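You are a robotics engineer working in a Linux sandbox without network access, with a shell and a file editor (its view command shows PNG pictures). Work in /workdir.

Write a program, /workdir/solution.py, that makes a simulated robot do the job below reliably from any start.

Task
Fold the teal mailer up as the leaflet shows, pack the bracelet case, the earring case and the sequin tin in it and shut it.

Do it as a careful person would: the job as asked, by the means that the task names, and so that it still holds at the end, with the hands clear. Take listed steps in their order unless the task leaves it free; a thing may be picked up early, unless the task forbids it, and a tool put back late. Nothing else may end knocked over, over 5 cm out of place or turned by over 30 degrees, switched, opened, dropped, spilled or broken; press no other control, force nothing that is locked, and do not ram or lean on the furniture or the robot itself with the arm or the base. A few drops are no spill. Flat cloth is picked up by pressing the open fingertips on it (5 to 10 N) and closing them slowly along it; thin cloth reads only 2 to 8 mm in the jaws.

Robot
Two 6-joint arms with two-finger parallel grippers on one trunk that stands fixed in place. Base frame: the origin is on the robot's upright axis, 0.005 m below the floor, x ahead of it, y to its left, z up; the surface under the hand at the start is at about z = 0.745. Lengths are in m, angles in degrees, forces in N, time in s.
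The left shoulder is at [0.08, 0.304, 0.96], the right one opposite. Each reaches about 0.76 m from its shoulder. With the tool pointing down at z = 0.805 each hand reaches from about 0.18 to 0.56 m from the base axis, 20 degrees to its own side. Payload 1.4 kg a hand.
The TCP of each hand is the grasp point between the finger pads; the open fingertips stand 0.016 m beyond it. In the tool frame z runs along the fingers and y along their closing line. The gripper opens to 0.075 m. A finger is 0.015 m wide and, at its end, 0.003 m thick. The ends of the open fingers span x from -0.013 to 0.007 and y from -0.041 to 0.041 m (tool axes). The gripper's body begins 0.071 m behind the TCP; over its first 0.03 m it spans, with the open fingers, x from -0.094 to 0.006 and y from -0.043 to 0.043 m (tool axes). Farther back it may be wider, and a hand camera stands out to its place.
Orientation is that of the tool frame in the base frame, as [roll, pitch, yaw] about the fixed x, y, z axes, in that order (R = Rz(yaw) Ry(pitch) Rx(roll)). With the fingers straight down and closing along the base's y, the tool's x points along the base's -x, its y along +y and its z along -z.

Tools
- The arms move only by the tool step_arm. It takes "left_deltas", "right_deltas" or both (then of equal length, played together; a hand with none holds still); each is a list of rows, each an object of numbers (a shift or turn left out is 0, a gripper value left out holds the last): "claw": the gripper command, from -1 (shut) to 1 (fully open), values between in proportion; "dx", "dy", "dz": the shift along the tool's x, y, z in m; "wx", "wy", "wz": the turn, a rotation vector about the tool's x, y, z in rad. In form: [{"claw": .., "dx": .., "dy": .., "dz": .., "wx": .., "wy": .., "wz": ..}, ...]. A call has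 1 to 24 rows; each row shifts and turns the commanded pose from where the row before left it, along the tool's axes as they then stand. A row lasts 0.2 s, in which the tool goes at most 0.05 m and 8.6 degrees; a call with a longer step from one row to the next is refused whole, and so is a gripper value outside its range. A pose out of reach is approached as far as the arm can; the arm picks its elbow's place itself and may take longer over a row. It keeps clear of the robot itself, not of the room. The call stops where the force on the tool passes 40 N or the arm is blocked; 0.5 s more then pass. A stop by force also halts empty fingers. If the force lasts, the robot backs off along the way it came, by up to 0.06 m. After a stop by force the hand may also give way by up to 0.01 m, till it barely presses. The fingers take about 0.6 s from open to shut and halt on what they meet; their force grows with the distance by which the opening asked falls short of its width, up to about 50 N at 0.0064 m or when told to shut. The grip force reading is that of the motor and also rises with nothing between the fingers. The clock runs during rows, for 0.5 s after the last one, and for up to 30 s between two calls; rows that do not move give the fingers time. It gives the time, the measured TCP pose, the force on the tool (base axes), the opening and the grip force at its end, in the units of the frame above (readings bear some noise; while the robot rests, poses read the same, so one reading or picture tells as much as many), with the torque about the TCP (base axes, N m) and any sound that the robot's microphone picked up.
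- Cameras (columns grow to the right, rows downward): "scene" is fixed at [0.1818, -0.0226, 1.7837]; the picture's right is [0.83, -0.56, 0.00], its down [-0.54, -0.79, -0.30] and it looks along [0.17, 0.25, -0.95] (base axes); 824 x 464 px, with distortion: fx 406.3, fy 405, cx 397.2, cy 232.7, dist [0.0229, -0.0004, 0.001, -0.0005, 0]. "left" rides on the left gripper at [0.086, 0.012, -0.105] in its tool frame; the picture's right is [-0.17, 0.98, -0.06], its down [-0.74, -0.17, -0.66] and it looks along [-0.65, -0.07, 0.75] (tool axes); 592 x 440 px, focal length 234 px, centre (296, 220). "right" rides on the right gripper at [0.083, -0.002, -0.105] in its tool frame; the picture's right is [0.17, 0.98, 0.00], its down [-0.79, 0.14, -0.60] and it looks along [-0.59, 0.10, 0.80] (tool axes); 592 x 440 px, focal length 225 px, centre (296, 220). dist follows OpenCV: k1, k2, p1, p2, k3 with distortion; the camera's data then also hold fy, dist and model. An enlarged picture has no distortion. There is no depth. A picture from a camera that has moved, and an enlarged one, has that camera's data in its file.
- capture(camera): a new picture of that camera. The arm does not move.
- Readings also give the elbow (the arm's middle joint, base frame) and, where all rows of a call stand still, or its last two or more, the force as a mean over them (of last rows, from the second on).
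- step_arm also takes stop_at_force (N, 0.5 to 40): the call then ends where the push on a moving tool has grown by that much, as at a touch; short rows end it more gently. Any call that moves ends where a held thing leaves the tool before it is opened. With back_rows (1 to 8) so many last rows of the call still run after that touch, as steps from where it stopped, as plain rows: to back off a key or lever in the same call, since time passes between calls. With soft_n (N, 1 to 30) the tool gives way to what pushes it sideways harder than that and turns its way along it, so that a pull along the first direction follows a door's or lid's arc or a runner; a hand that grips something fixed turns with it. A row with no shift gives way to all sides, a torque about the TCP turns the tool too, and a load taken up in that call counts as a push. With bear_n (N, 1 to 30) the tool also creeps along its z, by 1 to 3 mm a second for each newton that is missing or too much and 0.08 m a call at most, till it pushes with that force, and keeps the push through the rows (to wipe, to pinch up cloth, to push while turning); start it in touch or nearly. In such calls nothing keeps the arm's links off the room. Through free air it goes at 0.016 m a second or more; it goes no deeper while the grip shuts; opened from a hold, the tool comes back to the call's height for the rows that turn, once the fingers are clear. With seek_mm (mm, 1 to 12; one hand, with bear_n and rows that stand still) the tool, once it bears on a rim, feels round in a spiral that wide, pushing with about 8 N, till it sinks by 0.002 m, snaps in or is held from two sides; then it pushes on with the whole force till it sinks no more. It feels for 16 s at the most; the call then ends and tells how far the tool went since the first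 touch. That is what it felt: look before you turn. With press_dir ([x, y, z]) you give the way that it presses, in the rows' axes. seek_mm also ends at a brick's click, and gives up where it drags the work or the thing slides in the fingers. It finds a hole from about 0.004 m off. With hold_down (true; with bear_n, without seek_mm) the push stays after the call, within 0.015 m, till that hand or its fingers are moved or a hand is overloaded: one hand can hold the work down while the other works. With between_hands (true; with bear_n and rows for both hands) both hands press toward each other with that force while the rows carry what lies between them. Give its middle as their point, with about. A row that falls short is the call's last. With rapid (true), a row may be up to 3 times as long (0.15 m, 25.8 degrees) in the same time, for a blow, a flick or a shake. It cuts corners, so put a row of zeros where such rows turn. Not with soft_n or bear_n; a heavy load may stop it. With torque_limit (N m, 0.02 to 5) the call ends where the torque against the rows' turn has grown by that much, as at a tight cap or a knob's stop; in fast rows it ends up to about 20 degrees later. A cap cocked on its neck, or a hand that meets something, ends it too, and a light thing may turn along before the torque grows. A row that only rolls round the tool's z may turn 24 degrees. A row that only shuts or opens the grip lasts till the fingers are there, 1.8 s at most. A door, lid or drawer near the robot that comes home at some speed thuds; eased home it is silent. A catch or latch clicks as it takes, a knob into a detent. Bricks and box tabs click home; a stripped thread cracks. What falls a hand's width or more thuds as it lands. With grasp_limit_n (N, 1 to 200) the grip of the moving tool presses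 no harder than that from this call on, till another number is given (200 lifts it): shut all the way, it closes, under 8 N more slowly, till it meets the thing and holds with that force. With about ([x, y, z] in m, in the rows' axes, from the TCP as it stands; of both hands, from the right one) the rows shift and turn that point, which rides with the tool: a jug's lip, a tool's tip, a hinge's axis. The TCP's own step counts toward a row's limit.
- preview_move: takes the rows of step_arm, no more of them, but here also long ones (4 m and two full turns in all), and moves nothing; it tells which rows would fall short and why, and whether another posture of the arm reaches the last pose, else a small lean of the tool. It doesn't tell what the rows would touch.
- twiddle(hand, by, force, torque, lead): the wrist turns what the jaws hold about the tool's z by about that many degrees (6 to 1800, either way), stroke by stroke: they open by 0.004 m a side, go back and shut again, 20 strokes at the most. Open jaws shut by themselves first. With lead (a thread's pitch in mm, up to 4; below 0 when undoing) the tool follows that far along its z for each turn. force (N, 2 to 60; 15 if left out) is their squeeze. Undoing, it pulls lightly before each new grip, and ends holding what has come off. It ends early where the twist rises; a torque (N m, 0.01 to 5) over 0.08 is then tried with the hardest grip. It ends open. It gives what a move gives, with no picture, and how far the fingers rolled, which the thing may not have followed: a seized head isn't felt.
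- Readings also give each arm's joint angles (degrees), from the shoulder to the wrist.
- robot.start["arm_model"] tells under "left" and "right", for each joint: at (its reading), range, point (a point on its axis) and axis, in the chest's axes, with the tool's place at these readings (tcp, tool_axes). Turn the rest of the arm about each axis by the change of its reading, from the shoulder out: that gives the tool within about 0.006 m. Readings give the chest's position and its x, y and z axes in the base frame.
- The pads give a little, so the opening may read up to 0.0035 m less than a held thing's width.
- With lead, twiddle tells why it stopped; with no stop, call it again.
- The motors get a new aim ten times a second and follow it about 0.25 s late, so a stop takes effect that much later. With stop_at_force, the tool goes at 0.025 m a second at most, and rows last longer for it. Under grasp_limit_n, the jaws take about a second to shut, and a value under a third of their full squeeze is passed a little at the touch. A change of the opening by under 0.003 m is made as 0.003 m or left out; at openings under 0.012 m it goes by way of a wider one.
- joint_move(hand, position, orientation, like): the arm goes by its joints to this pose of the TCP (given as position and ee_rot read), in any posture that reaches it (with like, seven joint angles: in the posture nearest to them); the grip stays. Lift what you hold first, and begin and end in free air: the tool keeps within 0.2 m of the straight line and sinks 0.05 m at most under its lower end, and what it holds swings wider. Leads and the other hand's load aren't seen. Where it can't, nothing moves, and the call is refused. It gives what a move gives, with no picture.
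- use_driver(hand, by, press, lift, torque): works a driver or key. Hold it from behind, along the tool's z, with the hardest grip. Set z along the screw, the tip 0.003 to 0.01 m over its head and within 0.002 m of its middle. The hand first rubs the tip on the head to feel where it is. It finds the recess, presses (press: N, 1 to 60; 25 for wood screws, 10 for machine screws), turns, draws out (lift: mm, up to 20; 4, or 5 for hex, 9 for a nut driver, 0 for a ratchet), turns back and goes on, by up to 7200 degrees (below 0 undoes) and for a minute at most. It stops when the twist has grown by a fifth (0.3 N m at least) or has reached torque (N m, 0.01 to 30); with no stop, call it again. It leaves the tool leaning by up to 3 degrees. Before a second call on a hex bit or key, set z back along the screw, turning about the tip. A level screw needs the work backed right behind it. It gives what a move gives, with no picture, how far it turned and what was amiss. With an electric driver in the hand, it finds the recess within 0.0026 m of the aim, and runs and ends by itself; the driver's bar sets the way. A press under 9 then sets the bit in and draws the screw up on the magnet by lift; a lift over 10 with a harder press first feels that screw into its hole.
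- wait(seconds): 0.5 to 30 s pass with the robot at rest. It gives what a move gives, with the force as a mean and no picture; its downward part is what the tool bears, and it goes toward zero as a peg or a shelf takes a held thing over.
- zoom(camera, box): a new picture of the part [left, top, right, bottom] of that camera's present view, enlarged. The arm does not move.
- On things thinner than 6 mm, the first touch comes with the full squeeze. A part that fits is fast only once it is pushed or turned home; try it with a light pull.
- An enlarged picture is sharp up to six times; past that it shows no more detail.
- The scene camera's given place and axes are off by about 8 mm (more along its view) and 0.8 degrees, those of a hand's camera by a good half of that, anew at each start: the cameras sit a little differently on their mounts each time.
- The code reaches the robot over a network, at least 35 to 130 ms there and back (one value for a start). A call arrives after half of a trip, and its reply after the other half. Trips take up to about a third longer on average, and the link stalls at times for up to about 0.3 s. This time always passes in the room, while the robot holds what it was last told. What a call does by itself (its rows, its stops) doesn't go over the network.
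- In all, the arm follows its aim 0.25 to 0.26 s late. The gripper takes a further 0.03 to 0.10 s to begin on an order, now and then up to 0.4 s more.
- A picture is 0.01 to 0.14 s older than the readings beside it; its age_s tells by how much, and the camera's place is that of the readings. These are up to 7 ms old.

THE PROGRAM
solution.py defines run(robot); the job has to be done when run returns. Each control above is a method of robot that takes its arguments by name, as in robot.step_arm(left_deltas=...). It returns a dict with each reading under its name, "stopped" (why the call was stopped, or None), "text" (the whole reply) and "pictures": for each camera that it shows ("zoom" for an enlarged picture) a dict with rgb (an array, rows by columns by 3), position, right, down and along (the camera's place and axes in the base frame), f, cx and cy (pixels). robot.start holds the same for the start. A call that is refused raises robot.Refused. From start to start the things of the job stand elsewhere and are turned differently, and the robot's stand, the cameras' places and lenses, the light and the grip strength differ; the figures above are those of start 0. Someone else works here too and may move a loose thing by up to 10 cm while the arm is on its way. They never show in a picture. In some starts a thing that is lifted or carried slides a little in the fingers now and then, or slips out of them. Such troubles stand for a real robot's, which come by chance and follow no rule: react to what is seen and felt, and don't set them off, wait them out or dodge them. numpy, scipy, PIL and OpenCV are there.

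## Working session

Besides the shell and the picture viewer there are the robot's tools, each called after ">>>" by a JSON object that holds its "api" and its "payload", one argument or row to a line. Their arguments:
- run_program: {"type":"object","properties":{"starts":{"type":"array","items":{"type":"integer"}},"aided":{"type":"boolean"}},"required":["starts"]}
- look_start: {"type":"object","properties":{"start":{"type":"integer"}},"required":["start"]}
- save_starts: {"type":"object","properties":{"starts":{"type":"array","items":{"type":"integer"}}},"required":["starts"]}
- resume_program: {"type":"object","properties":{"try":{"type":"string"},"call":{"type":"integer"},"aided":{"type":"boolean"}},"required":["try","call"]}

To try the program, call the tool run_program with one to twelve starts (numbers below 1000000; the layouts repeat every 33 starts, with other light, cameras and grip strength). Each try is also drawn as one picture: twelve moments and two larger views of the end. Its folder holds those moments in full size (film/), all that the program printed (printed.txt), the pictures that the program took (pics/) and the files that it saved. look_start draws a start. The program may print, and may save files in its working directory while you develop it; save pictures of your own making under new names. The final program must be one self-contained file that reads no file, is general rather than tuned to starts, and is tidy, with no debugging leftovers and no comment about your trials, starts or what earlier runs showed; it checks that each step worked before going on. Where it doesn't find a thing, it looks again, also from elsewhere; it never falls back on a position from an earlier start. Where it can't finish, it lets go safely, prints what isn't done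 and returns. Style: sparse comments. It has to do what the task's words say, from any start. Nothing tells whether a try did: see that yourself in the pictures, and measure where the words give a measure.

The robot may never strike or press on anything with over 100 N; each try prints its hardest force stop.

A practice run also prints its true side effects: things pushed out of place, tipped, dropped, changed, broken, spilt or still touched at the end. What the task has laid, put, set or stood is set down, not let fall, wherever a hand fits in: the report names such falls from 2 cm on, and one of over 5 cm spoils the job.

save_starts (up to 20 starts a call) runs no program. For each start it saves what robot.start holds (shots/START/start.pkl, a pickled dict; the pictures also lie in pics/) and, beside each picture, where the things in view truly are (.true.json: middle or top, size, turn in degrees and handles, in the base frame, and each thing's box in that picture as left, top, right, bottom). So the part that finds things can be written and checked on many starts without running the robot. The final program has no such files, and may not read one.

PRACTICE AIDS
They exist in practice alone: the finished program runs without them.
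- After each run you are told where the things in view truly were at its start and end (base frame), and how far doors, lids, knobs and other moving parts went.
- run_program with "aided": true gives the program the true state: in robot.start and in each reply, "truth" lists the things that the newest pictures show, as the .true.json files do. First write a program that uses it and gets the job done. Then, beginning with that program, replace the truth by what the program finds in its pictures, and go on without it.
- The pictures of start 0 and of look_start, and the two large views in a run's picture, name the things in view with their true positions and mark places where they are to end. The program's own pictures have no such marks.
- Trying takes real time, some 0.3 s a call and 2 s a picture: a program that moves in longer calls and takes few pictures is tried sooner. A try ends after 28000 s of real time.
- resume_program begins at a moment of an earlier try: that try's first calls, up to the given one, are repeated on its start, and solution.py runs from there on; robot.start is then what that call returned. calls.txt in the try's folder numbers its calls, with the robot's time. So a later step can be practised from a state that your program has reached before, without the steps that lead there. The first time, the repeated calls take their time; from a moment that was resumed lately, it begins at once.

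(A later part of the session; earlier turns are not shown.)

View /workdir/runs/157_start429/film.png

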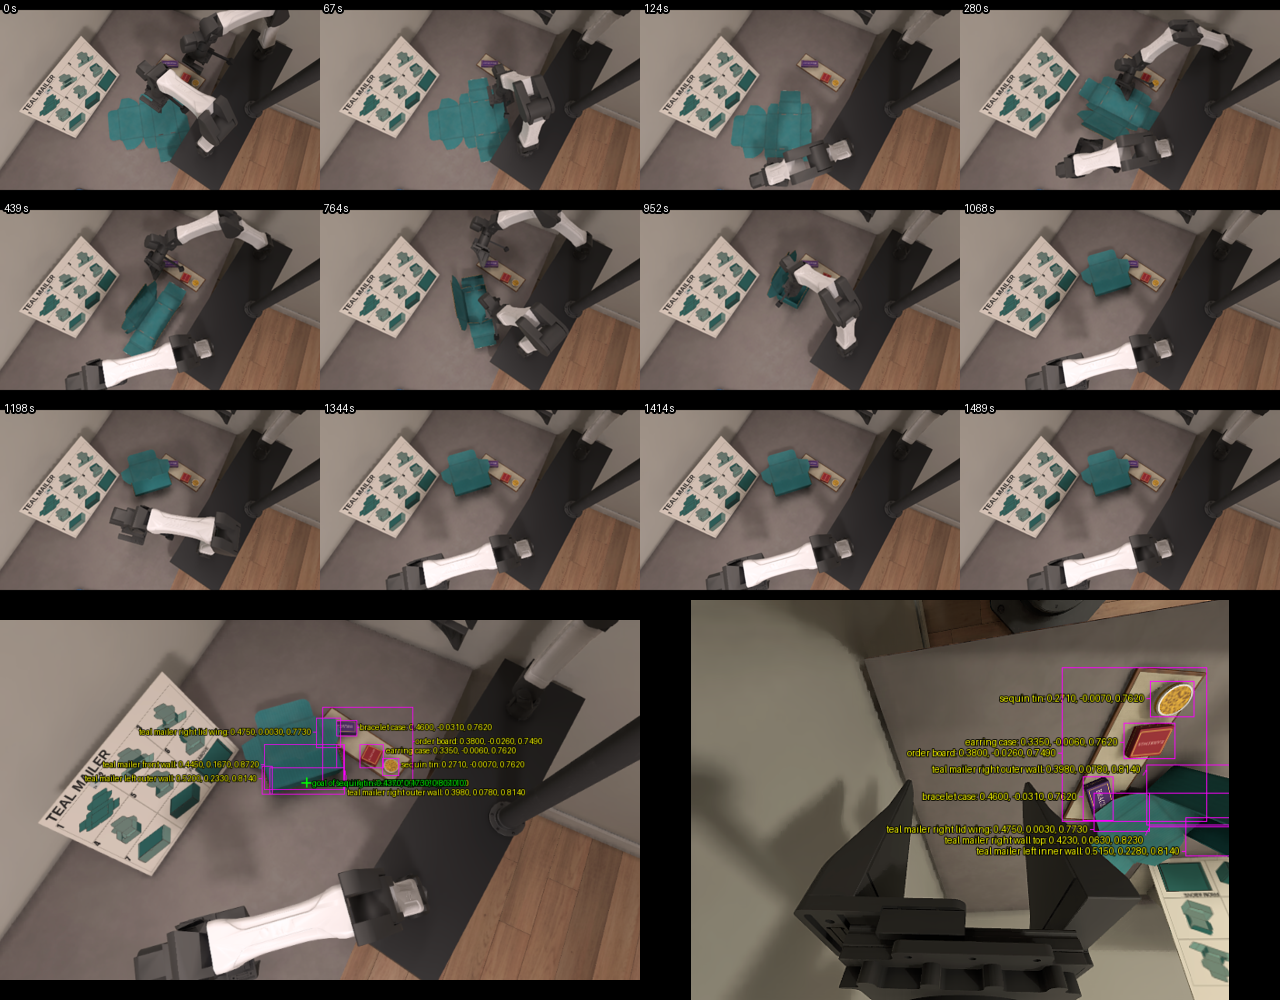

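View /workdir/dev/ends157.png

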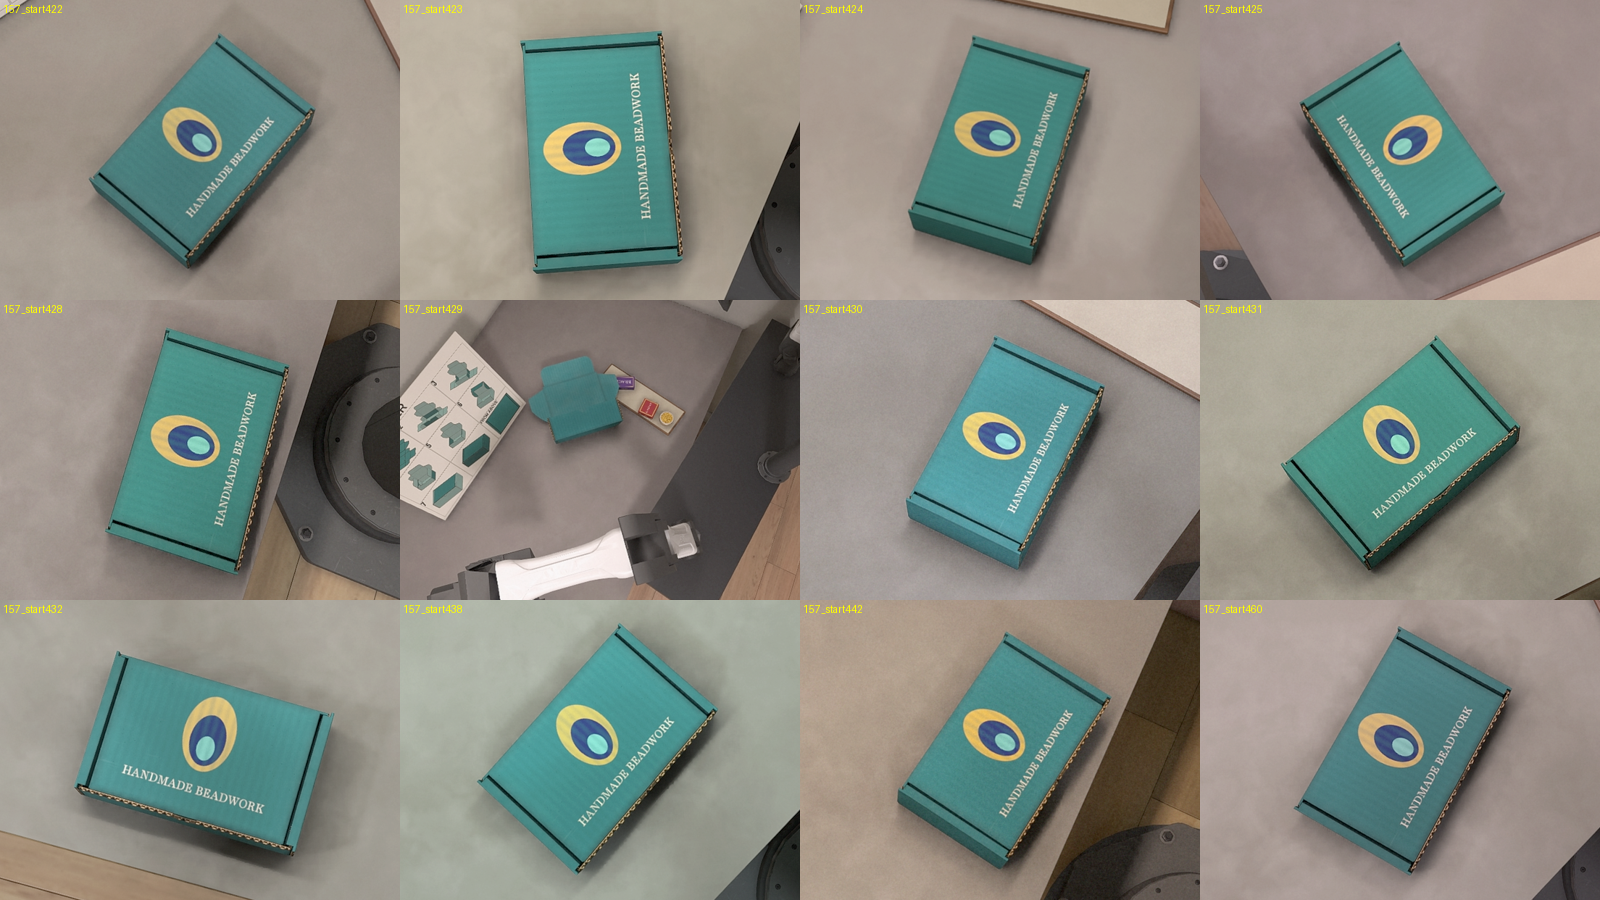

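View /workdir/dev/inside157.png

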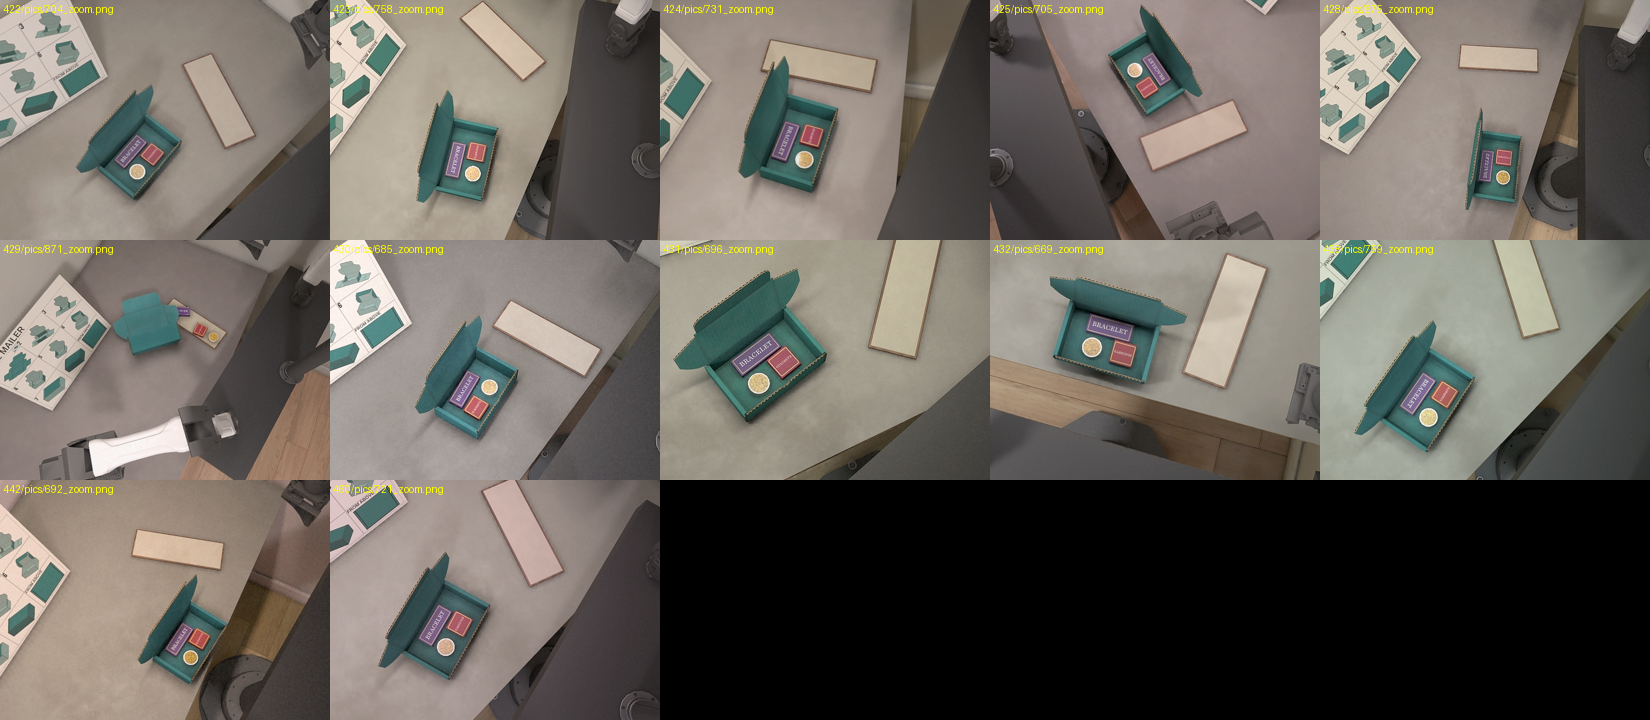

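```bash
cd /workdir && python3 - <<'P'
import cv2,numpy as np
r='runs/157_start429/pics/'
F=['556_zoom','560_zoom','565_zoom','569_zoom','573_left','574_zoom','577_scene','578_zoom','581_left','586_left','592_zoom','596_zoom']
I=[]
for f in F:
    a=cv2.resize(cv2.imread(r+f+'.png'),(440,300));cv2.putText(a,f,(5,18),0,.6,(0,255,255),2);I.append(a)
cv2.imwrite('dev/t429.png',np.vstack([np.hstack(I[i:i+3]) for i in range(0,12,3)]))
P
wc -l runs/157_start429/calls.txt; awk 'NR>=505 && NR<=575' runs/157_start429/calls.txt | cut -c1-150
```

```text
819 runs/157_start429/calls.txt
505 927.6 s capture
506 932.0 s step_arm
507 932.0 s zoom
508 940.1 s step_arm
509 943.3 s step_arm
510 943.3 s capture
511 943.4 s zoom
512 945.1 s step_arm
513 947.4 s step_arm
514 949.6 s step_arm
515 949.7 s capture
516 949.7 s zoom
517 951.9 s step_arm
518 951.9 s capture
519 952.0 s zoom
520 953.6 s step_arm
521 956.0 s step_arm
522 958.2 s step_arm
523 958.2 s capture
524 958.3 s zoom
525 964.3 s step_arm
526 965.0 s step_arm
527 965.1 s capture
528 965.6 s zoom
529 971.6 s step_arm
530 975.6 s step_arm
531 975.6 s capture
532 977.4 s step_arm
533 978.6 s step_arm
534 979.6 s step_arm
535 980.4 s step_arm
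536 980.4 s capture
537 982.2 s step_arm
538 984.2 s step_arm
539 986.1 s step_arm
540 991.8 s step_arm
541 993.6 s step_arm
542 993.6 s zoom
543 994.1 s zoom
544 994.8 s capture
545 995.5 s capture
546 996.0 s zoom
547 1001.8 s step_arm
548 1005.1 s step_arm
549 1005.2 s capture
550 1010.9 s step_arm
551 1015.0 s step_arm
552 1017.3 s step_arm
553 1017.4 s capture
554 1019.9 s step_arm
555 1024.5 s step_arm
556 1024.5 s capture
557 1029.1 s step_arm
558 1031.1 s step_arm
559 1031.1 s capture
560 1033.2 s step_arm
561 1037.2 s step_arm
562 1037.3 s capture
563 1042.2 s step_arm
564 1044.0 s step_arm
565 1044.0 s capture
566 1045.8 s step_arm
567 1049.0 s step_arm
568 1049.0 s capture
569 1052.2 s step_arm
570 1053.4 s step_arm
571 1053.5 s capture
572 1054.7 s step_arm
573 1057.0 s step_arm
574 1057.1 s capture
575 1058.9 s step_arm
```

View /workdir/dev/t429.png

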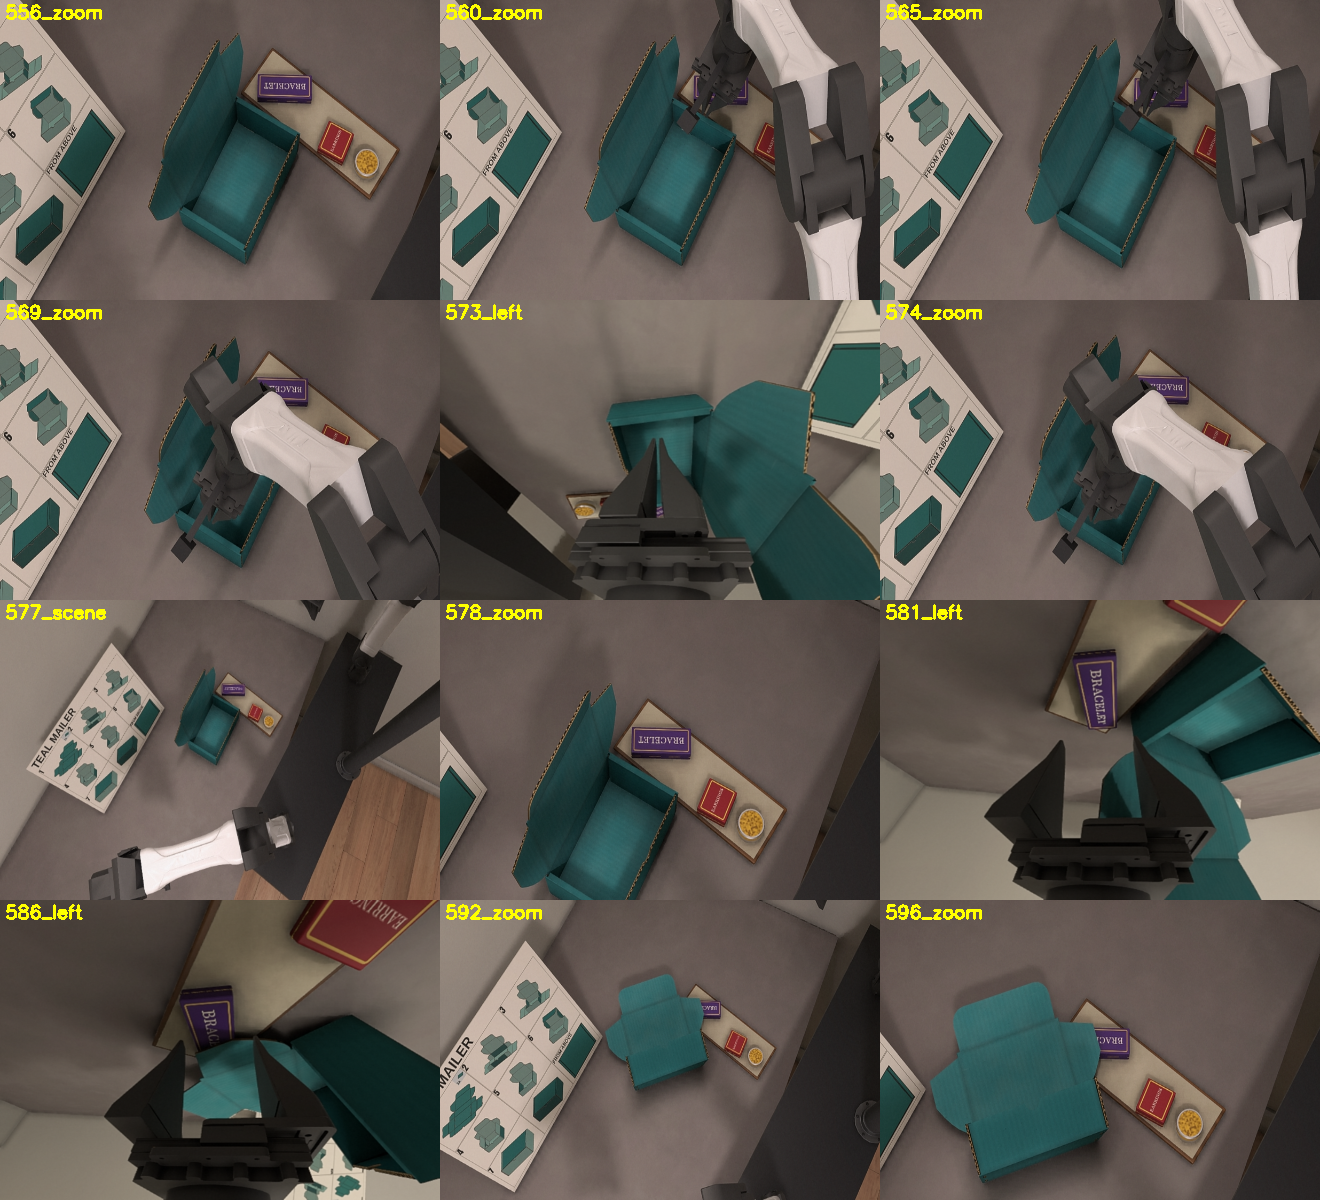

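```bash
cd /workdir && cat src/d_plan.py
```

```text
# ---------------------------------------------------------------- watching

TABLE = 745
HOME = (410, 110, -90)
FLAT = np.r_[15, 15, 3, np.full(len(HINGES), 0.01)]
DRIFT = np.r_[8, 8, 3, np.full(len(HINGES), 4.0)]
# The angles at which a side's outer wall, top and inner wall come to rest on their way to being locked.
WALL_STATES = [(0, 0, 22), (42, 0, 18), (40, 45, 16), (45, 45, 42), (51, 45, 68), (89.7, 77, 102.3)]


class Watcher(Body):
    """What the robot knows of the mailer, the things and the room.

    Work on one side of the mailer is described in axes in which that side is the right one.
    """

    def __init__(self, robot):
        super().__init__(robot)
        self.scene = robot.start["pictures"]["scene"]
        self.greys = {name: grey_of(picture) for name, picture in robot.start["pictures"].items()}
        self.scene_error = np.eye(4)
        self.box, self.board, self.room = level(*HOME, TABLE), None, None
        self.angles, self.doubt, self.drift = dict.fromkeys(HINGES, 0.0), FLAT.copy(), DRIFT.copy()
        self.things, self.side, self.right_limit, self.towable = {}, "right", -300, False

    @property
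    def mirror(self):
        return np.diag([SIGN[self.side], 1.0, 1, 1])

    @property
    def axes(self):
        return self.box @ self.mirror

    def part(self, name):
        return name if name in PANELS else f"{self.side} {name.replace('_', ' ')}"

    def angle(self, name):
        return self.angles[self.part(name)]

    def spot(self, name, u, v, outside=0.0, **angles):
        """Where a point of the blank, so far off its outer face, gets to with these hinge angles."""
        poses = fold(self.angles | {self.part(hinge): angle for hinge, angle in angles.items()})
        return carry(self.mirror @ poses[NAMES.index(self.part(name))] @ self.mirror, [u, v, -outside])

    def expect(self, doubt, **angles):
        for name, angle in angles.items():
            self.angles[self.part(name)] = angle
            self.doubt[3 + HINGES.index(self.part(name))] = doubt

    def fix(self, **angles):
        """Note creases that can no longer move."""
        self.expect(0.1, **angles)
        self.drift[[3 + HINGES.index(self.part(name)) for name in angles]] = 0.1

    def robot_balls(self, margin):
        return np.vstack([MOUNTS] + [np.c_[arm.balls(arm.q, self.opening(arm)), RADII + margin]
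                                     for arm in self.arms.values()])

    def hand_view(self, arm, doubt=(0.5, 0.15)):
        picture = self.robot.capture(camera=arm.name)["pictures"][arm.name]
        return View(picture, arm.tip() @ arm.eye, doubt, self.greys[arm.name], self.robot_balls(2))

    def scene_view(self, points=None, doubt=(2, 0.15)):
        """A picture from the scene camera, enlarged round the points if any are given."""
        if points is None:
            picture = self.robot.capture(camera="scene")["pictures"]["scene"]
        else:
            pixels = project(self.scene, carry(invert(self.scene_error @ camera_pose(self.scene)), points))
            size = np.array(self.scene["rgb"].shape[1::-1])
            box = np.r_[np.clip(pixels.min(0) - 25, 0, size - 80), np.clip(pixels.max(0) + 25, 80, size)]
            picture = self.robot.zoom(camera="scene", box=box.astype(int).tolist())["pictures"]["zoom"]
        return View(picture, self.scene_error @ camera_pose(picture), doubt, self.greys["scene"],
                    self.robot_balls(4 + doubt[0]))

    def look(self, *arms, unsure=(), around=0, span=40):
        """Find the mailer's pose and folds anew, trusting the first hand's camera the most.

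        For hinges that may stand at any angle, the hands first get out of the scene camera's way.
        """
        views = [self.hand_view(arm, doubt) for arm, doubt in zip(arms, [(0.5, 0.15), (1.5, 0.4)])]
        if unsure:
            self.stand_clear(*arms)
        area = carry(self.box, skin(self.angles))[:, None] + around * COMPASS[::3]
        views.append(self.scene_view(area.reshape(-1, 3)))
        fit = self.explain(views, unsure, span)
        if fit.share < 0.45:
            raise Trouble("the mailer is not where it was")
        self.box, self.angles, self.doubt = fit.box, fit.angles, fit.doubt
        self.towable |= self.angles["front"] > 20.5
        return fit

    def explain(self, views, unsure, span):
        """The best fit, trying other places for the mailer and other angles for hinges that look wrong."""
        doubt = np.hypot(self.doubt, self.drift)
        best = Fit(views, self.box, self.angles, doubt)
        rough = find_mailer(views[-1], self.box, self.angles, place_of(self.box)[2] + np.arange(-span, span + 1, 5))
        if rough is not None and np.any(apart(rough, best.box) > [8, 5]):
            best = max(best, Fit(views, rough, self.angles, doubt), key=lambda fit: fit.score)
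        # The tuck flap is mostly seen edge on, and may then look wrong at any angle.
        steady = (self.drift[3:] < 1) | (np.array([*self.angles.values()]) < 12) | np.isin(HINGES, "tuck")
        urge = np.where(np.isin(HINGES, [*map(self.part, unsure)]), 1000.0, -1000 * steady)
        for _ in range(len(unsure) + 2):
            index = np.argmax(best.suspicion + urge)
            if best.suspicion[index] + urge[index] < 12:
                break
            hinge, reluctance = HINGES[index], 0.04 if urge[index] > 0 else 14 / doubt[3 + index] ** 2
            urge[index] = -1000
            states = [[angle] for angle in range(-15, 111, 25) if abs(angle - best.angles[hinge]) > 10]
            if hinge.endswith("outer"):
                states = WALL_STATES
            elif hinge == "lid" and "tuck" in unsure:
                states = list(product(range(-15, 111, 25), (-15, 20, 55, 88)))
            doubt[3 + index:3 + index + len(states[0])] = 10
            rivals = [Fit(views, best.box, best.angles | dict(zip(HINGES[index:], state)), doubt) for state in states]
            best = max(best, *rivals,
                       key=lambda fit: fit.score - reluctance * abs(fit.angles[hinge] - self.angles[hinge]))
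        return best


# ---------------------------------------------------------------- planning

HAND = slice(2 * len(FINGER) + len(PALM))
LINKS = slice(HAND.stop, None)
HAUL, NEVER = 4, 1e4
STRIDES = 0.2 * length(np.moveaxis(np.indices((3, 3, 3)) - 1, 0, -1) * [0.5, 1, 1])


def lack(room, wanted):
    return np.maximum(wanted - room, 0) ** 2


def clearance(tree, points, radii=0):
    return np.minimum(tree.query(points, distance_upper_bound=100)[0], 100) - radii


def spacing(balls, others):
    """The free room round each ball of one arm up to the other arm."""
    return (length(balls[..., None, :] - others[..., None, :, :]) - RADII).min(-1) - RADII


class Planner(Watcher):
    """Free ways for the arms, and places for the mailer at which they can work on it."""

    def __init__(self, robot):
        super().__init__(robot)
        self.chance = np.random.default_rng(0)
        self.chosen, self.tried = None, []

    def path(self, arm):
        return Path(arm, self.axes)

    def hazard(self, arm, postures, card, bulk):
        other = self.other(arm)
        balls = arm.balls(postures, max(arm.gap, 40))
        radii = RADII + bulk * (RADII == RADII[0])
        room = np.min([clearance(card, balls, radii), clearance(self.room.obstacles, balls, radii),
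                       balls[..., 2] - radii - self.box[2, 3], balls[..., 1] - radii - self.right_limit + 100,
                       spacing(balls, other.balls(other.goal, other.gap))], 0)
        return lack(room, 32).max(-1) + 10 * lack(arm.ease(arm.tip(postures)), 3)

    def travel(self, arm, pose, gap=None, bulk=0):
        """Take the hand to a pose in the base frame, round whatever is in the way."""
        end = arm.solve(pose)
        card = cKDTree(carry(self.box, skin(self.angles)))
        route = np.linspace(arm.goal, end, 4)
        lifted = [[arm.goal, *(arm.inverse(moved(stop, z=lift)) for stop in (arm.tip(arm.goal), pose)), end]
                  for lift in (40, 80, 130)]
        routes = np.array([route, *lifted])
        for spread in (25, 20, 15, 10, 6, 4, 0):
            routes[:, 1:3] = np.clip(routes[:, 1:3], *arm.limits.T)
            postures = np.linspace(routes[:, :-1], routes[:, 1:], 7, axis=2).reshape(len(routes), -1, 6)
            steps = length(np.diff(arm.balls(postures, OPEN), axis=1)).max(-1)
            hazard = self.hazard(arm, postures, card, bulk)
            route = routes[np.argmin((steps * (20 + hazard[:, 1:] + hazard[:, :-1])).sum(1))]
            if hazard[0].max() <= hazard[0, [0, -1]].max() + 1 and spread == 25:
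                break
            scatter = self.chance.normal(size=(40, 4, 6)) * self.chance.random((40, 4, 1)) * [[0], [1], [1], [0]]
            routes = np.array([route, *(route + spread * scatter)])
        self.play(Path(arm).swing(route[1]).swing(route[2], gap).swing(end))

    def rest(self, arm):
        point = np.array([290, 560 if arm is self.left else max(self.right_limit, -450), self.box[2, 3] + 235])
        return frame(attitude(arm.bearing(point) + 180), point)

    def park(self, arm):
        if apart(arm.tip(arm.goal), self.rest(arm))[0] > 20:
            self.travel(arm, self.rest(arm))

    def stand_clear(self, *first):
        for arm in dict.fromkeys([*first, self.left, self.right]):
            self.park(arm)

    def inspect(self, hinges):
        """Look from aside as well, since different angles can look alike from above."""
        index, ways = NAMES.index(self.part(hinges[0])), np.arange(180, 361, 15)
        aim = carry(fold(self.angles)[index], OUTLINES[index].mean(0))
        poses = self.box @ frame(turn(Z, ways), aim) @ frame(attitude(0, 30), (110, 0, 130))
        card = cKDTree(carry(self.box, skin(self.angles)))
        costs = {arm: self.hazard(arm, arm.inverse(poses), card, 0) + 10 * lack(arm.ease(poses), 3) - 50 * sin(ways)
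                 for arm in self.arms.values()}
        arm = min(costs, key=lambda arm: costs[arm].min())
        self.travel(arm, poses[costs[arm].argmin()], NARROW)
        self.look(arm, unsure=hinges)

    def crowding(self, boxes):
        """What speaks against the mailer lying at these poses."""
        close = lack(clearance(self.room.obstacles, carry(boxes, skin(self.angles)[::2])), 20).sum(-1) / 25
        return close + lack(self.room.depth(carry(boxes, OUTLINES[0])), 5).max(-1) / 60

    def strain(self, plan, boxes):
        """How near to its limits a plan takes the arms. To press on the table, they aim nearer to the body."""
        eases = [arm.ease(boxes[..., None, :, :] @ poses, 22 * (poses[:, 2, 3:] < 3)).min(-1)
                 for arm, poses in plan.items()]
        return sum(lack(ease, 5) / 2 + lack(ease, 18) / 120 + 5 * lack(ease, -1) for ease in eases)

    def risk(self, plan, boxes):
        """How near a plan takes the arms to the table's edge, the room, the mailer and each other."""
        card, total, bodies = cKDTree(skin(self.angles)), 0, []
        for arm, poses in plan.items():
            tips = boxes[:, None] @ poses
            balls = arm.balls(arm.inverse(tips), 40)
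            links = (balls[:, :, LINKS] - boxes[:, None, None, :3, 3]) @ boxes[:, None, :3, :3]
            total += (lack(self.room.depth(tips[..., :3, 3]), 55) * (poses[:, 2, 3] < 3)).max(1) / 15
            total += lack(clearance(self.room.obstacles, balls, RADII), 15).max((1, 2)) / 8
            total += lack(clearance(card, links, RADII[LINKS]), 6).max((1, 2)) / 12
            bodies.append(balls)
        if len(bodies) == 2:
            worker, holder = bodies[0], bodies[1][:, :1]
            total += lack(np.minimum(spacing(worker, holder), spacing(holder, worker))[..., LINKS], 15).max((1, 2)) / 12
        return total

    def grips(self):
        """The ways to move the mailer, each with its plan, its cost, and whether it can turn it."""
        grips = []
        if self.angles["back"] < 40:
            ways = product(self.arms.values(), (-130, 0, 130), range(0, 360, 45))
            grips += [(partial(self.drag, arm, pose), {arm: np.array([pose, backed(pose, 50)])}, 3, False)
                      for arm, u, camera in ways for pose in [frame(attitude(camera), (u, 0, 2))]]
        if self.towable:
            ways = product(self.arms.values(), (-40, 40), (0, 180), (0, -12, 12, -24, 24))
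            grips += [(partial(self.tow, arm, way), {arm: self.front_keys(*way)}, abs(way[2]) / 12, True)
                      for arm, *way in ways]
        return grips

    def haulage(self, yaw):
        """Places for the mailer, the cost of getting to each, and a function that gives the first move there."""
        here, grips = place_of(self.box), self.grips()
        yaw = here[2] + wrap(yaw - here[2])
        spans = [at + step * np.arange(min((low - at) // step, -1), max((high - at) // step, 1) + 1)
                 for at, step, low, high in zip(here, (16, 36, 9), (290, -100, yaw - 70), (540, 440, yaw + 70))]
        places = np.stack(np.meshgrid(*spans, indexing="ij"), -1)
        boxes = level(*np.moveaxis(places, -1, 0), self.box[2, 3])
        strain = np.array([extra + 3 * self.tried.count(("grip", index)) + self.strain(plan, boxes)
                           + NEVER * (not turns) * (places[..., 2] != here[2])
                           for index, (_, plan, extra, turns) in enumerate(grips)])
        toll = (strain + self.crowding(boxes)) / 6 + np.maximum(strain - 12, 0)
        held, free = np.full(strain.shape, NEVER), NEVER * np.any(places != here, -1)
        for _ in range(36):
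            held = np.minimum(grey_erosion(held, structure=-STRIDES[None]) + toll, free + strain + HAUL)
            free = np.minimum(free, held.min(0))

        def first_move(goal):
            route = [np.unravel_index(length(places - goal).argmin(), free.shape)]
            grip = held.argmin(0)[route[0]]
            costs = np.pad(held[grip], 1, constant_values=np.inf)
            while held[grip][route[-1]] < (free + strain[grip] + HAUL)[route[-1]]:
                near = costs[tuple(slice(i, i + 3) for i in route[-1])] + STRIDES + NEVER * (STRIDES == 0)
                route.append(tuple(np.add(route[-1], np.unravel_index(near.argmin(), near.shape)) - 1))
            if free[route[-1]] > 0:
                return first_move(places[route[-1]])
            self.chosen = "grip", grip
            return partial(grips[grip][0], np.array([boxes[node] for node in route[::-1]]))

        return places[free > 0], free[free > 0], first_move

    def rate(self, plan, variants, home, places, fares=0):
        """The best pair of a place and a variant: its cost, the variant's index, and the place."""
        boxes = level(*places.T, self.box[2, 3])
        askew = np.abs(wrap(places[:, 2] - home[2]))
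        away = (length(places[:, :2] - home[:2]) / 200) ** 2 + (askew / 40) ** 2 + lack(-askew, -55) / 10
        cost = fares + away + self.crowding(boxes)
        fair = np.argsort(cost)[:1500]
        choices = []
        for index, (extra, self.side, *arguments) in enumerate(variants):
            poses = {arm: placed(self.mirror, np.array(keys)) for arm, keys in plan(*arguments).items()}
            total = extra + 2 * self.tried.count(index) + cost[fair] + self.strain(poses, boxes[fair])
            few = np.argsort(total)[:80]
            total = total[few] + self.risk(poses, boxes[fair[few]])
            choices.append((total.min(), index, places[fair[few[total.argmin()]]]))
        return min(choices)

    def station(self, plan, variants, home=HOME, moves=8):
        """Choose among the variants of a step, first moving the mailer where that helps.

        A variant is its cost, its side and the plan's arguments. The plan gives each arm's key poses.
        """
        for move in range(moves + 1):
            staying, self.chosen, _ = self.rate(plan, variants, home, place_of(self.box)[None])
            cost = worth = staying - 2 - move
            if worth > HAUL + 1 and move < moves:
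                *ways, first_move = self.haulage(home[2])
                cost, _, place = self.rate(plan, variants, home, *ways)
            _, self.side, *arguments = variants[self.chosen]
            self.report(staying, cost, [first_move(place)] if cost < worth else [], arguments)
            if cost >= worth:
                return arguments
            self.side = "right"
            first_move(place)()

    def report(self, *_):
        pass

    def approach(self, *aims):
        """Bring each hand to its pose and opening."""
        arms = [arm for arm, _, _ in aims]
        self.park(self.other(arms[0]))
        for arm, pose, gap in aims:
            self.travel(arm, placed(self.axes, pose), gap)
        self.confirm(*arms)

    def confirm(self, *arms):
        """See that the mailer still lies as it did."""
        before = self.box
        self.look(*arms)
        if np.any(apart(before, self.box) > [15, 8]):
            raise Trouble("the mailer has moved")

    def clamp(self, path, force):
        """Play a path, shut the jaws, and make sure that they hold card."""
        self.play(path.jaws(0), grasp_limit_n=force)
        if self.opening(path.arm) > 5:
            self.play(Path(path.arm).stay(5))
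        if not 1 < self.opening(path.arm) < 8:
            raise Trouble("the jaws missed the card")

    def follow(self, arm, poses, limit=60, **options):
        for pose in poses:
            if self.steer(self.path(arm).line(pose, **{"rows": 2} | options), tries=1) > limit:
                raise Trouble("the hand is caught")

    def press_on(self, arm, pose, force):
        self.play(self.path(arm).line(moved(pose, z=8), 10).line(pose, 3).stay().stay(4, force=-force * Z))

    def lift_off(self, arm, height=80):
        self.play(self.path(arm).unload().back(12, rows=2).shift(z=height))

    def drag(self, arm, pose, boxes, force=11):
        """Slide the flat blank under the open fingertips. They slip on it, and so have to go farther."""
        self.approach((arm, moved(pose, z=50), OPEN))
        self.press_on(arm, pose, force)
        farther = frame(origin=np.outer([0.15, 0.3, 0.45], (boxes[-1] - boxes[0])[:3, 3])) @ boxes[-1]
        route, path = [*boxes, *farther[arm.ease(farther @ pose) > 3]], Path(arm)
        for before, after in zip(route, route[1:]):
            path.line(after @ pose, 12, force=force * (0.5 * unit((after - before)[:3, 3]) - Z))
        self.play(path)
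        self.play(Path(arm).line(arm.tip(), rows=3, force=-force * Z).shift(z=3, rows=3, relax=True).shift(z=60))
        self.box = boxes[-1]
        self.doubt[:3] = 15, 15, 8
        self.look(arm, around=40, span=90)

    @property
    def front_slope(self):
        """The angle at which the front wall is held. It would slide out of jaws that close much more askew."""
        return min(self.angles["front"] + 32, 62) if self.angles["front"] < 62 else 90

    def on_front(self, u, camera, lean, angle=None):
        """The pose in which the jaws hold the front wall by its faces."""
        slope = self.front_slope
        reach = 41 if slope < 90 else 37
        point = turn(X, -(angle or slope)) @ [u, -reach, 0] - 61.5 * Y
        return frame(turn(X, 90 - slope) @ attitude(camera, lean), point)

    def over_front(self, *way):
        return backed(self.on_front(*way, self.angles["front"]), 50)

    def front_keys(self, *way):
        return np.array([self.on_front(*way), self.on_front(*way, self.angles["front"]), self.over_front(*way)])

    def around_front(self, *way):
        """The pose from which the jaws close on the front wall, and the room that it takes up between them."""
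        wall, slope = self.angles["front"], self.front_slope
        slack = 22 * sin(slope - wall)
        return moved(self.on_front(*way, wall), 0, -sin(slope) * slack / 2, 1.5 - cos(slope) * slack / 2), slack

    def take_front(self, arm, *way):
        around, slack = self.around_front(*way)
        self.steer(self.path(arm).line(backed(around, 34), 12), within=1.5)
        self.play(self.path(arm).line(around, 7))
        self.clamp(self.path(arm).stay(gap=slack + 3).line(self.on_front(*way), rows=5, gap=0), 30)

    def leave_front(self, arm, *way):
        path = self.path(arm).unload(2).line(self.around_front(*way)[0], rows=4, gap=32)
        self.play(path.stay().back(50), grasp_limit_n=200)

    def tow(self, arm, way, boxes):
        """Slide the mailer by its front wall."""
        self.approach((arm, self.over_front(*way), 32))
        self.take_front(arm, *way)
        held, path = moved(self.on_front(*way), z=1), Path(arm)
        for before, after in zip(boxes, boxes[1:]):
            path.line(after @ held, 12, rows=1 + int(apart(before, after)[1] / 4))
        # A wall that springs back far pushes the mailer away as the jaws open.
        beyond = boxes[-1] @ moved(held, y=-10)
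        if self.front_slope < 90 and arm.ease(beyond) > 0:
            path.line(beyond)
        try:
            self.steer(path)
        finally:
            self.box = level(*place_of(arm.tip() @ invert(held)), self.box[2, 3])
            self.doubt[:3] = 12, 12, 6
        self.leave_front(arm, *way)
        self.look(arm)
```

>>> {"api": "save_starts", "payload": {
  "starts": [429]
}}

```text
shots/429: start.pkl, pics/000_scene.true.json, pics/000_right.true.json, pics/000_left.true.json
```

```bash
cd /workdir && sed -n 1,150p src/e_job.py && sed -n 878,960p src/e_job.py; grep -n "class Body" -A32 src/a_arm.py; ls shots | tr '\n' ' '
```

```text
# --------------------------------------------------------------------- job

SIDEWAYS = (380, 180, 5)
# Views of the blank for calibration: roll, lean ahead and aside, distance ahead, height.
OUTLOOKS = [(-80, -10, 0, 0, 100), (-30, -30, 20, 40, 130), (0, 0, 0, -20, 85), (30, -25, -20, 80, 120),
            (80, -15, 0, 0, 100)]
# Poses and openings in which a hand holds the left outer wall down.
HOLDS = [(frame(attitude(180, -28), (-135, -14, 2)), 70), (frame(attitude(0, -5, -3), (-148, 26, 2)), 50),
         (frame(attitude(180, -25), (-146, 31, 2)), 38)]
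FRONT_HOLDS = [(-52, 180, -18), (-52, 180, -30)]
SIDE_TILTS = 10, 20, 32
# Each thing's place in the mailer, and the hand's camera side, tilt to the front and range of leans there.
SLOTS = {
    "bracelet case": (0, 30, 0, 20, (8, 24)),
    "earring case": (31, -20, 270, 0, (12, 22)),
    "sequin tin": (-32, -20, 270, 0, (12, 22)),
}
LOCKED = dict(front=89.5, back=89.5, front_ear=89.6, back_ear=89.6, outer=89.7, top=77, inner=102.3)
SPARE = 22
TUCK_LINE = -51
SWUNG, TUCKED = 116, 120
# From here the lid's front edge stands out against the table.
BEHIND_LID = frame(attitude(0, 35), (30, 120, 105))


class Job(Planner):
    def __init__(self, robot):
        super().__init__(robot)
        self.surveyed, self.latched, self.seated, self.packed = False, set(), set(), set()
        self.packer = self.stance = self.board_home = None
        self.closed = False

    def survey(self):
        """Find the blank, then use its known outline to learn how the arms and cameras truly stand."""
        views = [self.scene_view(doubt=(10, 0.8))]
        try:
            self.box = self.find_blank(views[0])
        finally:
            self.map_room(views)
        shots = []
        for arm in (self.left, self.right):
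            self.park(self.other(arm))
            aim = carry(self.box, [40 + 40 * arm.sign, 0, 0])
            for roll, ahead, aside, distance, height in OUTLOOKS:
                points = [(distance - short, 0, height + 12 * len(self.tried)) for short in range(0, 500, 20)]
                poses = frame(turn(Z, arm.bearing(aim)), aim) @ frame(attitude(180 + roll, ahead, aside), points)
                self.travel(arm, poses[np.argmax(np.minimum(arm.ease(poses), 3))], OPEN)
                shots.append((arm, arm.q, self.hand_view(arm, (10, 3))))
            views.append(self.scene_view(doubt=(10, 0.8)))
        self.park(self.right)
        views.append(self.scene_view(doubt=(10, 0.8)))
        if np.any(apart(self.box, self.find_blank(views[-1])) > [10, 3]):
            raise Trouble("the mailer has moved")
        self.calibrate(shots)
        close = self.scene_view(carry(self.box, SKIN), (10, 0.8))
        fit = Fit([close], self.box, self.angles, FLAT)
        change = self.box @ invert(fit.box) @ fit.cameras[0] @ invert(close.pose)
        self.scene_error = change @ self.scene_error
        for view in views:
            view.pose = change @ view.pose
        self.map_room(views)
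        self.board_home, self.surveyed = self.board, True

    def find_blank(self, view):
        rough = find_mailer(view, self.box, self.angles, range(-180, 180, 4))
        if rough is None:
            raise Trouble("the mailer is not in sight")
        return Fit([view], rough, self.angles, FLAT).box

    def map_room(self, views):
        self.things = {}
        self.note_board(views)
        self.room = Room(views, self.hand_view(self.left), self.box, self.board, self.things)
        self.right_limit = min([-300] + [pose[1, 3] - 130 for pose in self.things.values()])

    def note_board(self, views):
        seen = [self.things[name] for name in THINGS.keys() - self.packed if self.note_thing(name, views)]
        points = [pose[:3, 3] for pose in seen + [self.board] * self.surveyed]
        board = find_board(views[-1], points, self.box[2, 3] + 4)
        self.board = board @ level(0, 0, 180 * (board[1, 1] < 0))
        if self.surveyed:
            self.room.set_out(self.board, self.things)

    def sight(self, shots, tilts=(0,)):
        """Each hand camera's pose in the blank's axes, from those of its views that show the blank well."""
        def fit_from(tilt):
            view.pose = arm.tip(q) @ arm.eye @ nudge([0, 0, 0, *tilt, 0])
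            return Fit([view], self.box, self.angles, 1.5 * FLAT)

        sightings = []
        for arm, q, view in shots:
            fit = max(map(fit_from, product(tilts, tilts)), key=lambda fit: fit.score)
            if fit.matched > 60 and fit.share > 0.75:
                sightings.append((arm, q, invert(fit.box) @ fit.cameras[0]))
        if min(sum(arm is seer for seer, _, _ in sightings) for arm in self.arms.values()) < 3:
            raise Trouble("the hand cameras do not see the mailer well enough")
        return sightings

    def calibrate(self, shots):
        """Fit each joint's offset, each hand camera's seat and the blank's pose to the hands' views."""
        box, eyes = self.box, {arm: arm.eye for arm in self.arms.values()}
        doubt = np.r_[25, 25, 12, 3, np.repeat([0.6, 2.3, 2, 3, 0.3] * 2, 3)]

        def misfit(state, sightings):
            self.box = box @ level(*state[:2], state[3], state[2])
            for (arm, eye), own in zip(eyes.items(), state[4:].reshape(2, -1)):
                arm.adjust(own[:6], own[6:9])
                arm.eye = eye @ nudge(own[9:])
            errors = [invert(arm.tip(q)) @ self.box @ camera @ invert(arm.eye) for arm, q, camera in sightings]
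            return np.concatenate([np.r_[error[:3, 3] / 0.7, np.degrees(rotvec(error[:3, :3])) / 0.2]
                                   for error in errors] + [state / doubt])

        for tilts in ((0, -4, 4), (0,), (0,)):
            errors = partial(misfit, sightings=self.sight(shots, tilts))
            errors(least_squares(errors, 0 * doubt, x_scale=doubt, loss="soft_l1").x)

    def note_thing(self, name, views, support=BOARD):
        """Take the best patch on the table for the thing, favouring one near where it was last seen."""
        def doubt(error, pose):
            return error + length(pose[:2, 3] - self.things.get(name, pose)[:2, 3]) / 100

        height = self.box[2, 3] - HALF_CARD + support
        found = [(error, pose) for view in views for error, pose in find_thing(view, name, height)
                 if error < 4.5 and (not self.room or self.room.depth(pose[:3, 3]) > -15)]
        if found:
            self.things[name] = min(found, key=lambda patch: doubt(*patch))[1]
        return bool(found)

    def room_to_board(self, shift=0.0):
        """How far the blank would be from the board's own place, after moving so far away from it."""
        card = carry(self.box, EDGE) + shift * self.board_home[:3, 1]
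        return clearance(cKDTree(carry(self.board_home, BOARD_SKIN)), card).min()

    def board_shift(self):
        return carry(invert(self.board_home), self.board[:3, 3])[1]

    def free_blank(self):
        """Draw the blank clear of the board. A board that lies on it comes along, and is pushed back."""
        if self.room_to_board() < 8:
            shift = next(shift for shift in range(0, 600, 5) if self.room_to_board(shift) > 25)
            boxes = frame(origin=np.outer(np.linspace(0, shift, 4), self.board_home[:3, 1])) @ self.box
            min(self.grips(), key=lambda grip: self.strain(grip[1], boxes).max())[0](boxes)
        else:
            self.push_board_back()
        self.stand_clear()
        self.note_board([self.scene_view()])

    def push_board_back(self):
        self.play(path)

    def steps(self):
        """Each step's name, its work, the test that it is done, and the hinges that it turns."""
        def folding(name, hinge, angle, work, *arguments):
            return name, partial(work, *arguments), lambda: self.tried and self.angles[hinge] >= angle, [hinge]

        yield "find the mailer", self.survey, lambda: self.surveyed, []
        yield "free the blank", self.free_blank, lambda: self.room_to_board() >= 8 and self.board_shift() < 20, []
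        yield ("start the front wall", partial(self.lift_flap, "right", "front", (-35, 35), 52),
               lambda: self.towable, ["front"])
        for side in SIGN:
            yield folding(f"start the {side} wall", side + " inner", 14, self.lift_flap, side, "inner", (0,), 52)
        yield folding("start the tuck flap", "tuck", 14, self.lift_flap, "right", "tuck", (-25, 25), 38, SIDEWAYS)
        yield folding("raise the back wall", "back", 80, self.raise_back)
        yield folding("raise the front wall", "front", 80, self.raise_front)
        for side, end in product(("right", "left"), ("back", "front")):
            yield folding(f"turn the {side} {end} ear in", f"{side} {end} ear", 70, self.fold_ear, side, end)
        for side in ("right", "left"):
            yield f"lock the {side} wall", partial(self.fold_side, side), partial(self.locked, side), [side + " outer"]
        for side in ("right", "left"):
            yield (f"press the {side} wall home", partial(self.seat_side, side),
                   lambda side=side: side in self.seated, [])
        for name in THINGS:
            yield f"pack the {name}", partial(self.pack, name), lambda name=name: name in self.packed, []
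        for side in ("right", "left"):
            yield folding(f"fold the {side} wing", side + " wing", 84, self.fold_wing, side)
        yield folding("fold the tuck flap", "tuck", 42, self.fold_tuck)
        yield "shut the lid", self.shut, lambda: self.closed, ["lid", "tuck"]

    def let_go(self):
        """Open the jaws a little, draw the hands back and park them."""
        for arm in self.arms.values():
            with suppress(Trouble):
                gap = np.clip(self.opening(arm) + 12, arm.gap, OPEN)
                self.play(Path(arm).unload().jaws(gap), grasp_limit_n=200)
                if length((arm.tip() - self.rest(arm))[:3, 3]) > 50:
                    self.play(Path(arm).back(25, step=8).shift(z=50))
        for arm in self.arms.values():
            with suppress(Trouble):
                self.park(arm)

    def recover(self, hinges):
        self.let_go()
        if self.surveyed:
            self.doubt = np.maximum(self.doubt, 2.5 * self.drift)
            for around, span in ((130, 90), (700, 180)):
                with suppress(Trouble):
                    self.look(unsure=hinges, around=around, span=span)
                    break
            with suppress(Trouble):
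                if hinges:
                    self.inspect([*dict.fromkeys(hinges + ["front"] * (not self.latched))])
            if self.things:
                self.note_board([self.scene_view()])

    def attempt(self, name, work, done, hinges):
        self.tried = []
        while len(self.tried) < 8 and not done():
            try:
                work()
            except (Trouble, ValueError) as trouble:
                print(f"While trying to {name}: {trouble}.")
                self.recover(hinges)
            self.tried.append(self.chosen)
        return done()


def run(robot):
    job = Job(robot)
    steps = list(job.steps())
    try:
        while steps and job.attempt(*steps[0]):
            steps.pop(0)
    finally:
        job.let_go()
        left = ", ".join(name for name, *_ in steps)
        print(f"Not done: {left}." if steps else "The mailer is packed and shut.")
374:class Body:
375-    """Both arms, and the calls that move them."""
376-
377-    def __init__(self, robot):
378-        self.robot = robot
379-        self.arms = {name: Arm(name, robot.start) for name in SIGN}
380-        self.left, self.right = self.arms["left"], self.arms["right"]
381-        self.reply = robot.start
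382-        self.clicked = False
383-        self.settle(self.left)
384-        self.settle(self.right)
385-
386-    def other(self, arm):
387-        return self.left if arm is self.right else self.right
388-
389-    def opening(self, arm):
390-        return METRE * self.reply[arm.name + "_finger_gap"]
391-
392-    def note(self, reply):
393-        self.reply = reply
394-        self.clicked |= "click" in reply["text"]
395-        for name, arm in self.arms.items():
396-            arm.q = np.array(reply[name + "_joint angles"])[JOINTS]
397-
398-    def settle(self, arm):
399-        """Make the commanded pose known again: it becomes the present one, or else one a little above it."""
400-        above = [np.clip(arm.inverse(moved(arm.tip(), z=lift)), *arm.limits.T) for lift in (10, 25, 50)]
401-        arm.command, arm.goal = arm.chain(arm.q)[0], arm.q.copy()
402-        arm.slack, arm.load = np.zeros(6), np.zeros(9)
403-        for q in (arm.goal, *above):
404-            pose = arm.chain(q)[0]
405-            angles = Rotation.from_matrix(pose[:3, :3]).as_euler("xyz", degrees=True)
406-            with suppress(self.robot.Refused):
0 1 10 11 12 13 14 15 16 17 18 19 2 20 21 22 23 24 25 26 27 28 29 3 30 31 32 37 4 429 45 46 5 58 6 7 70 79 8 9 
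```

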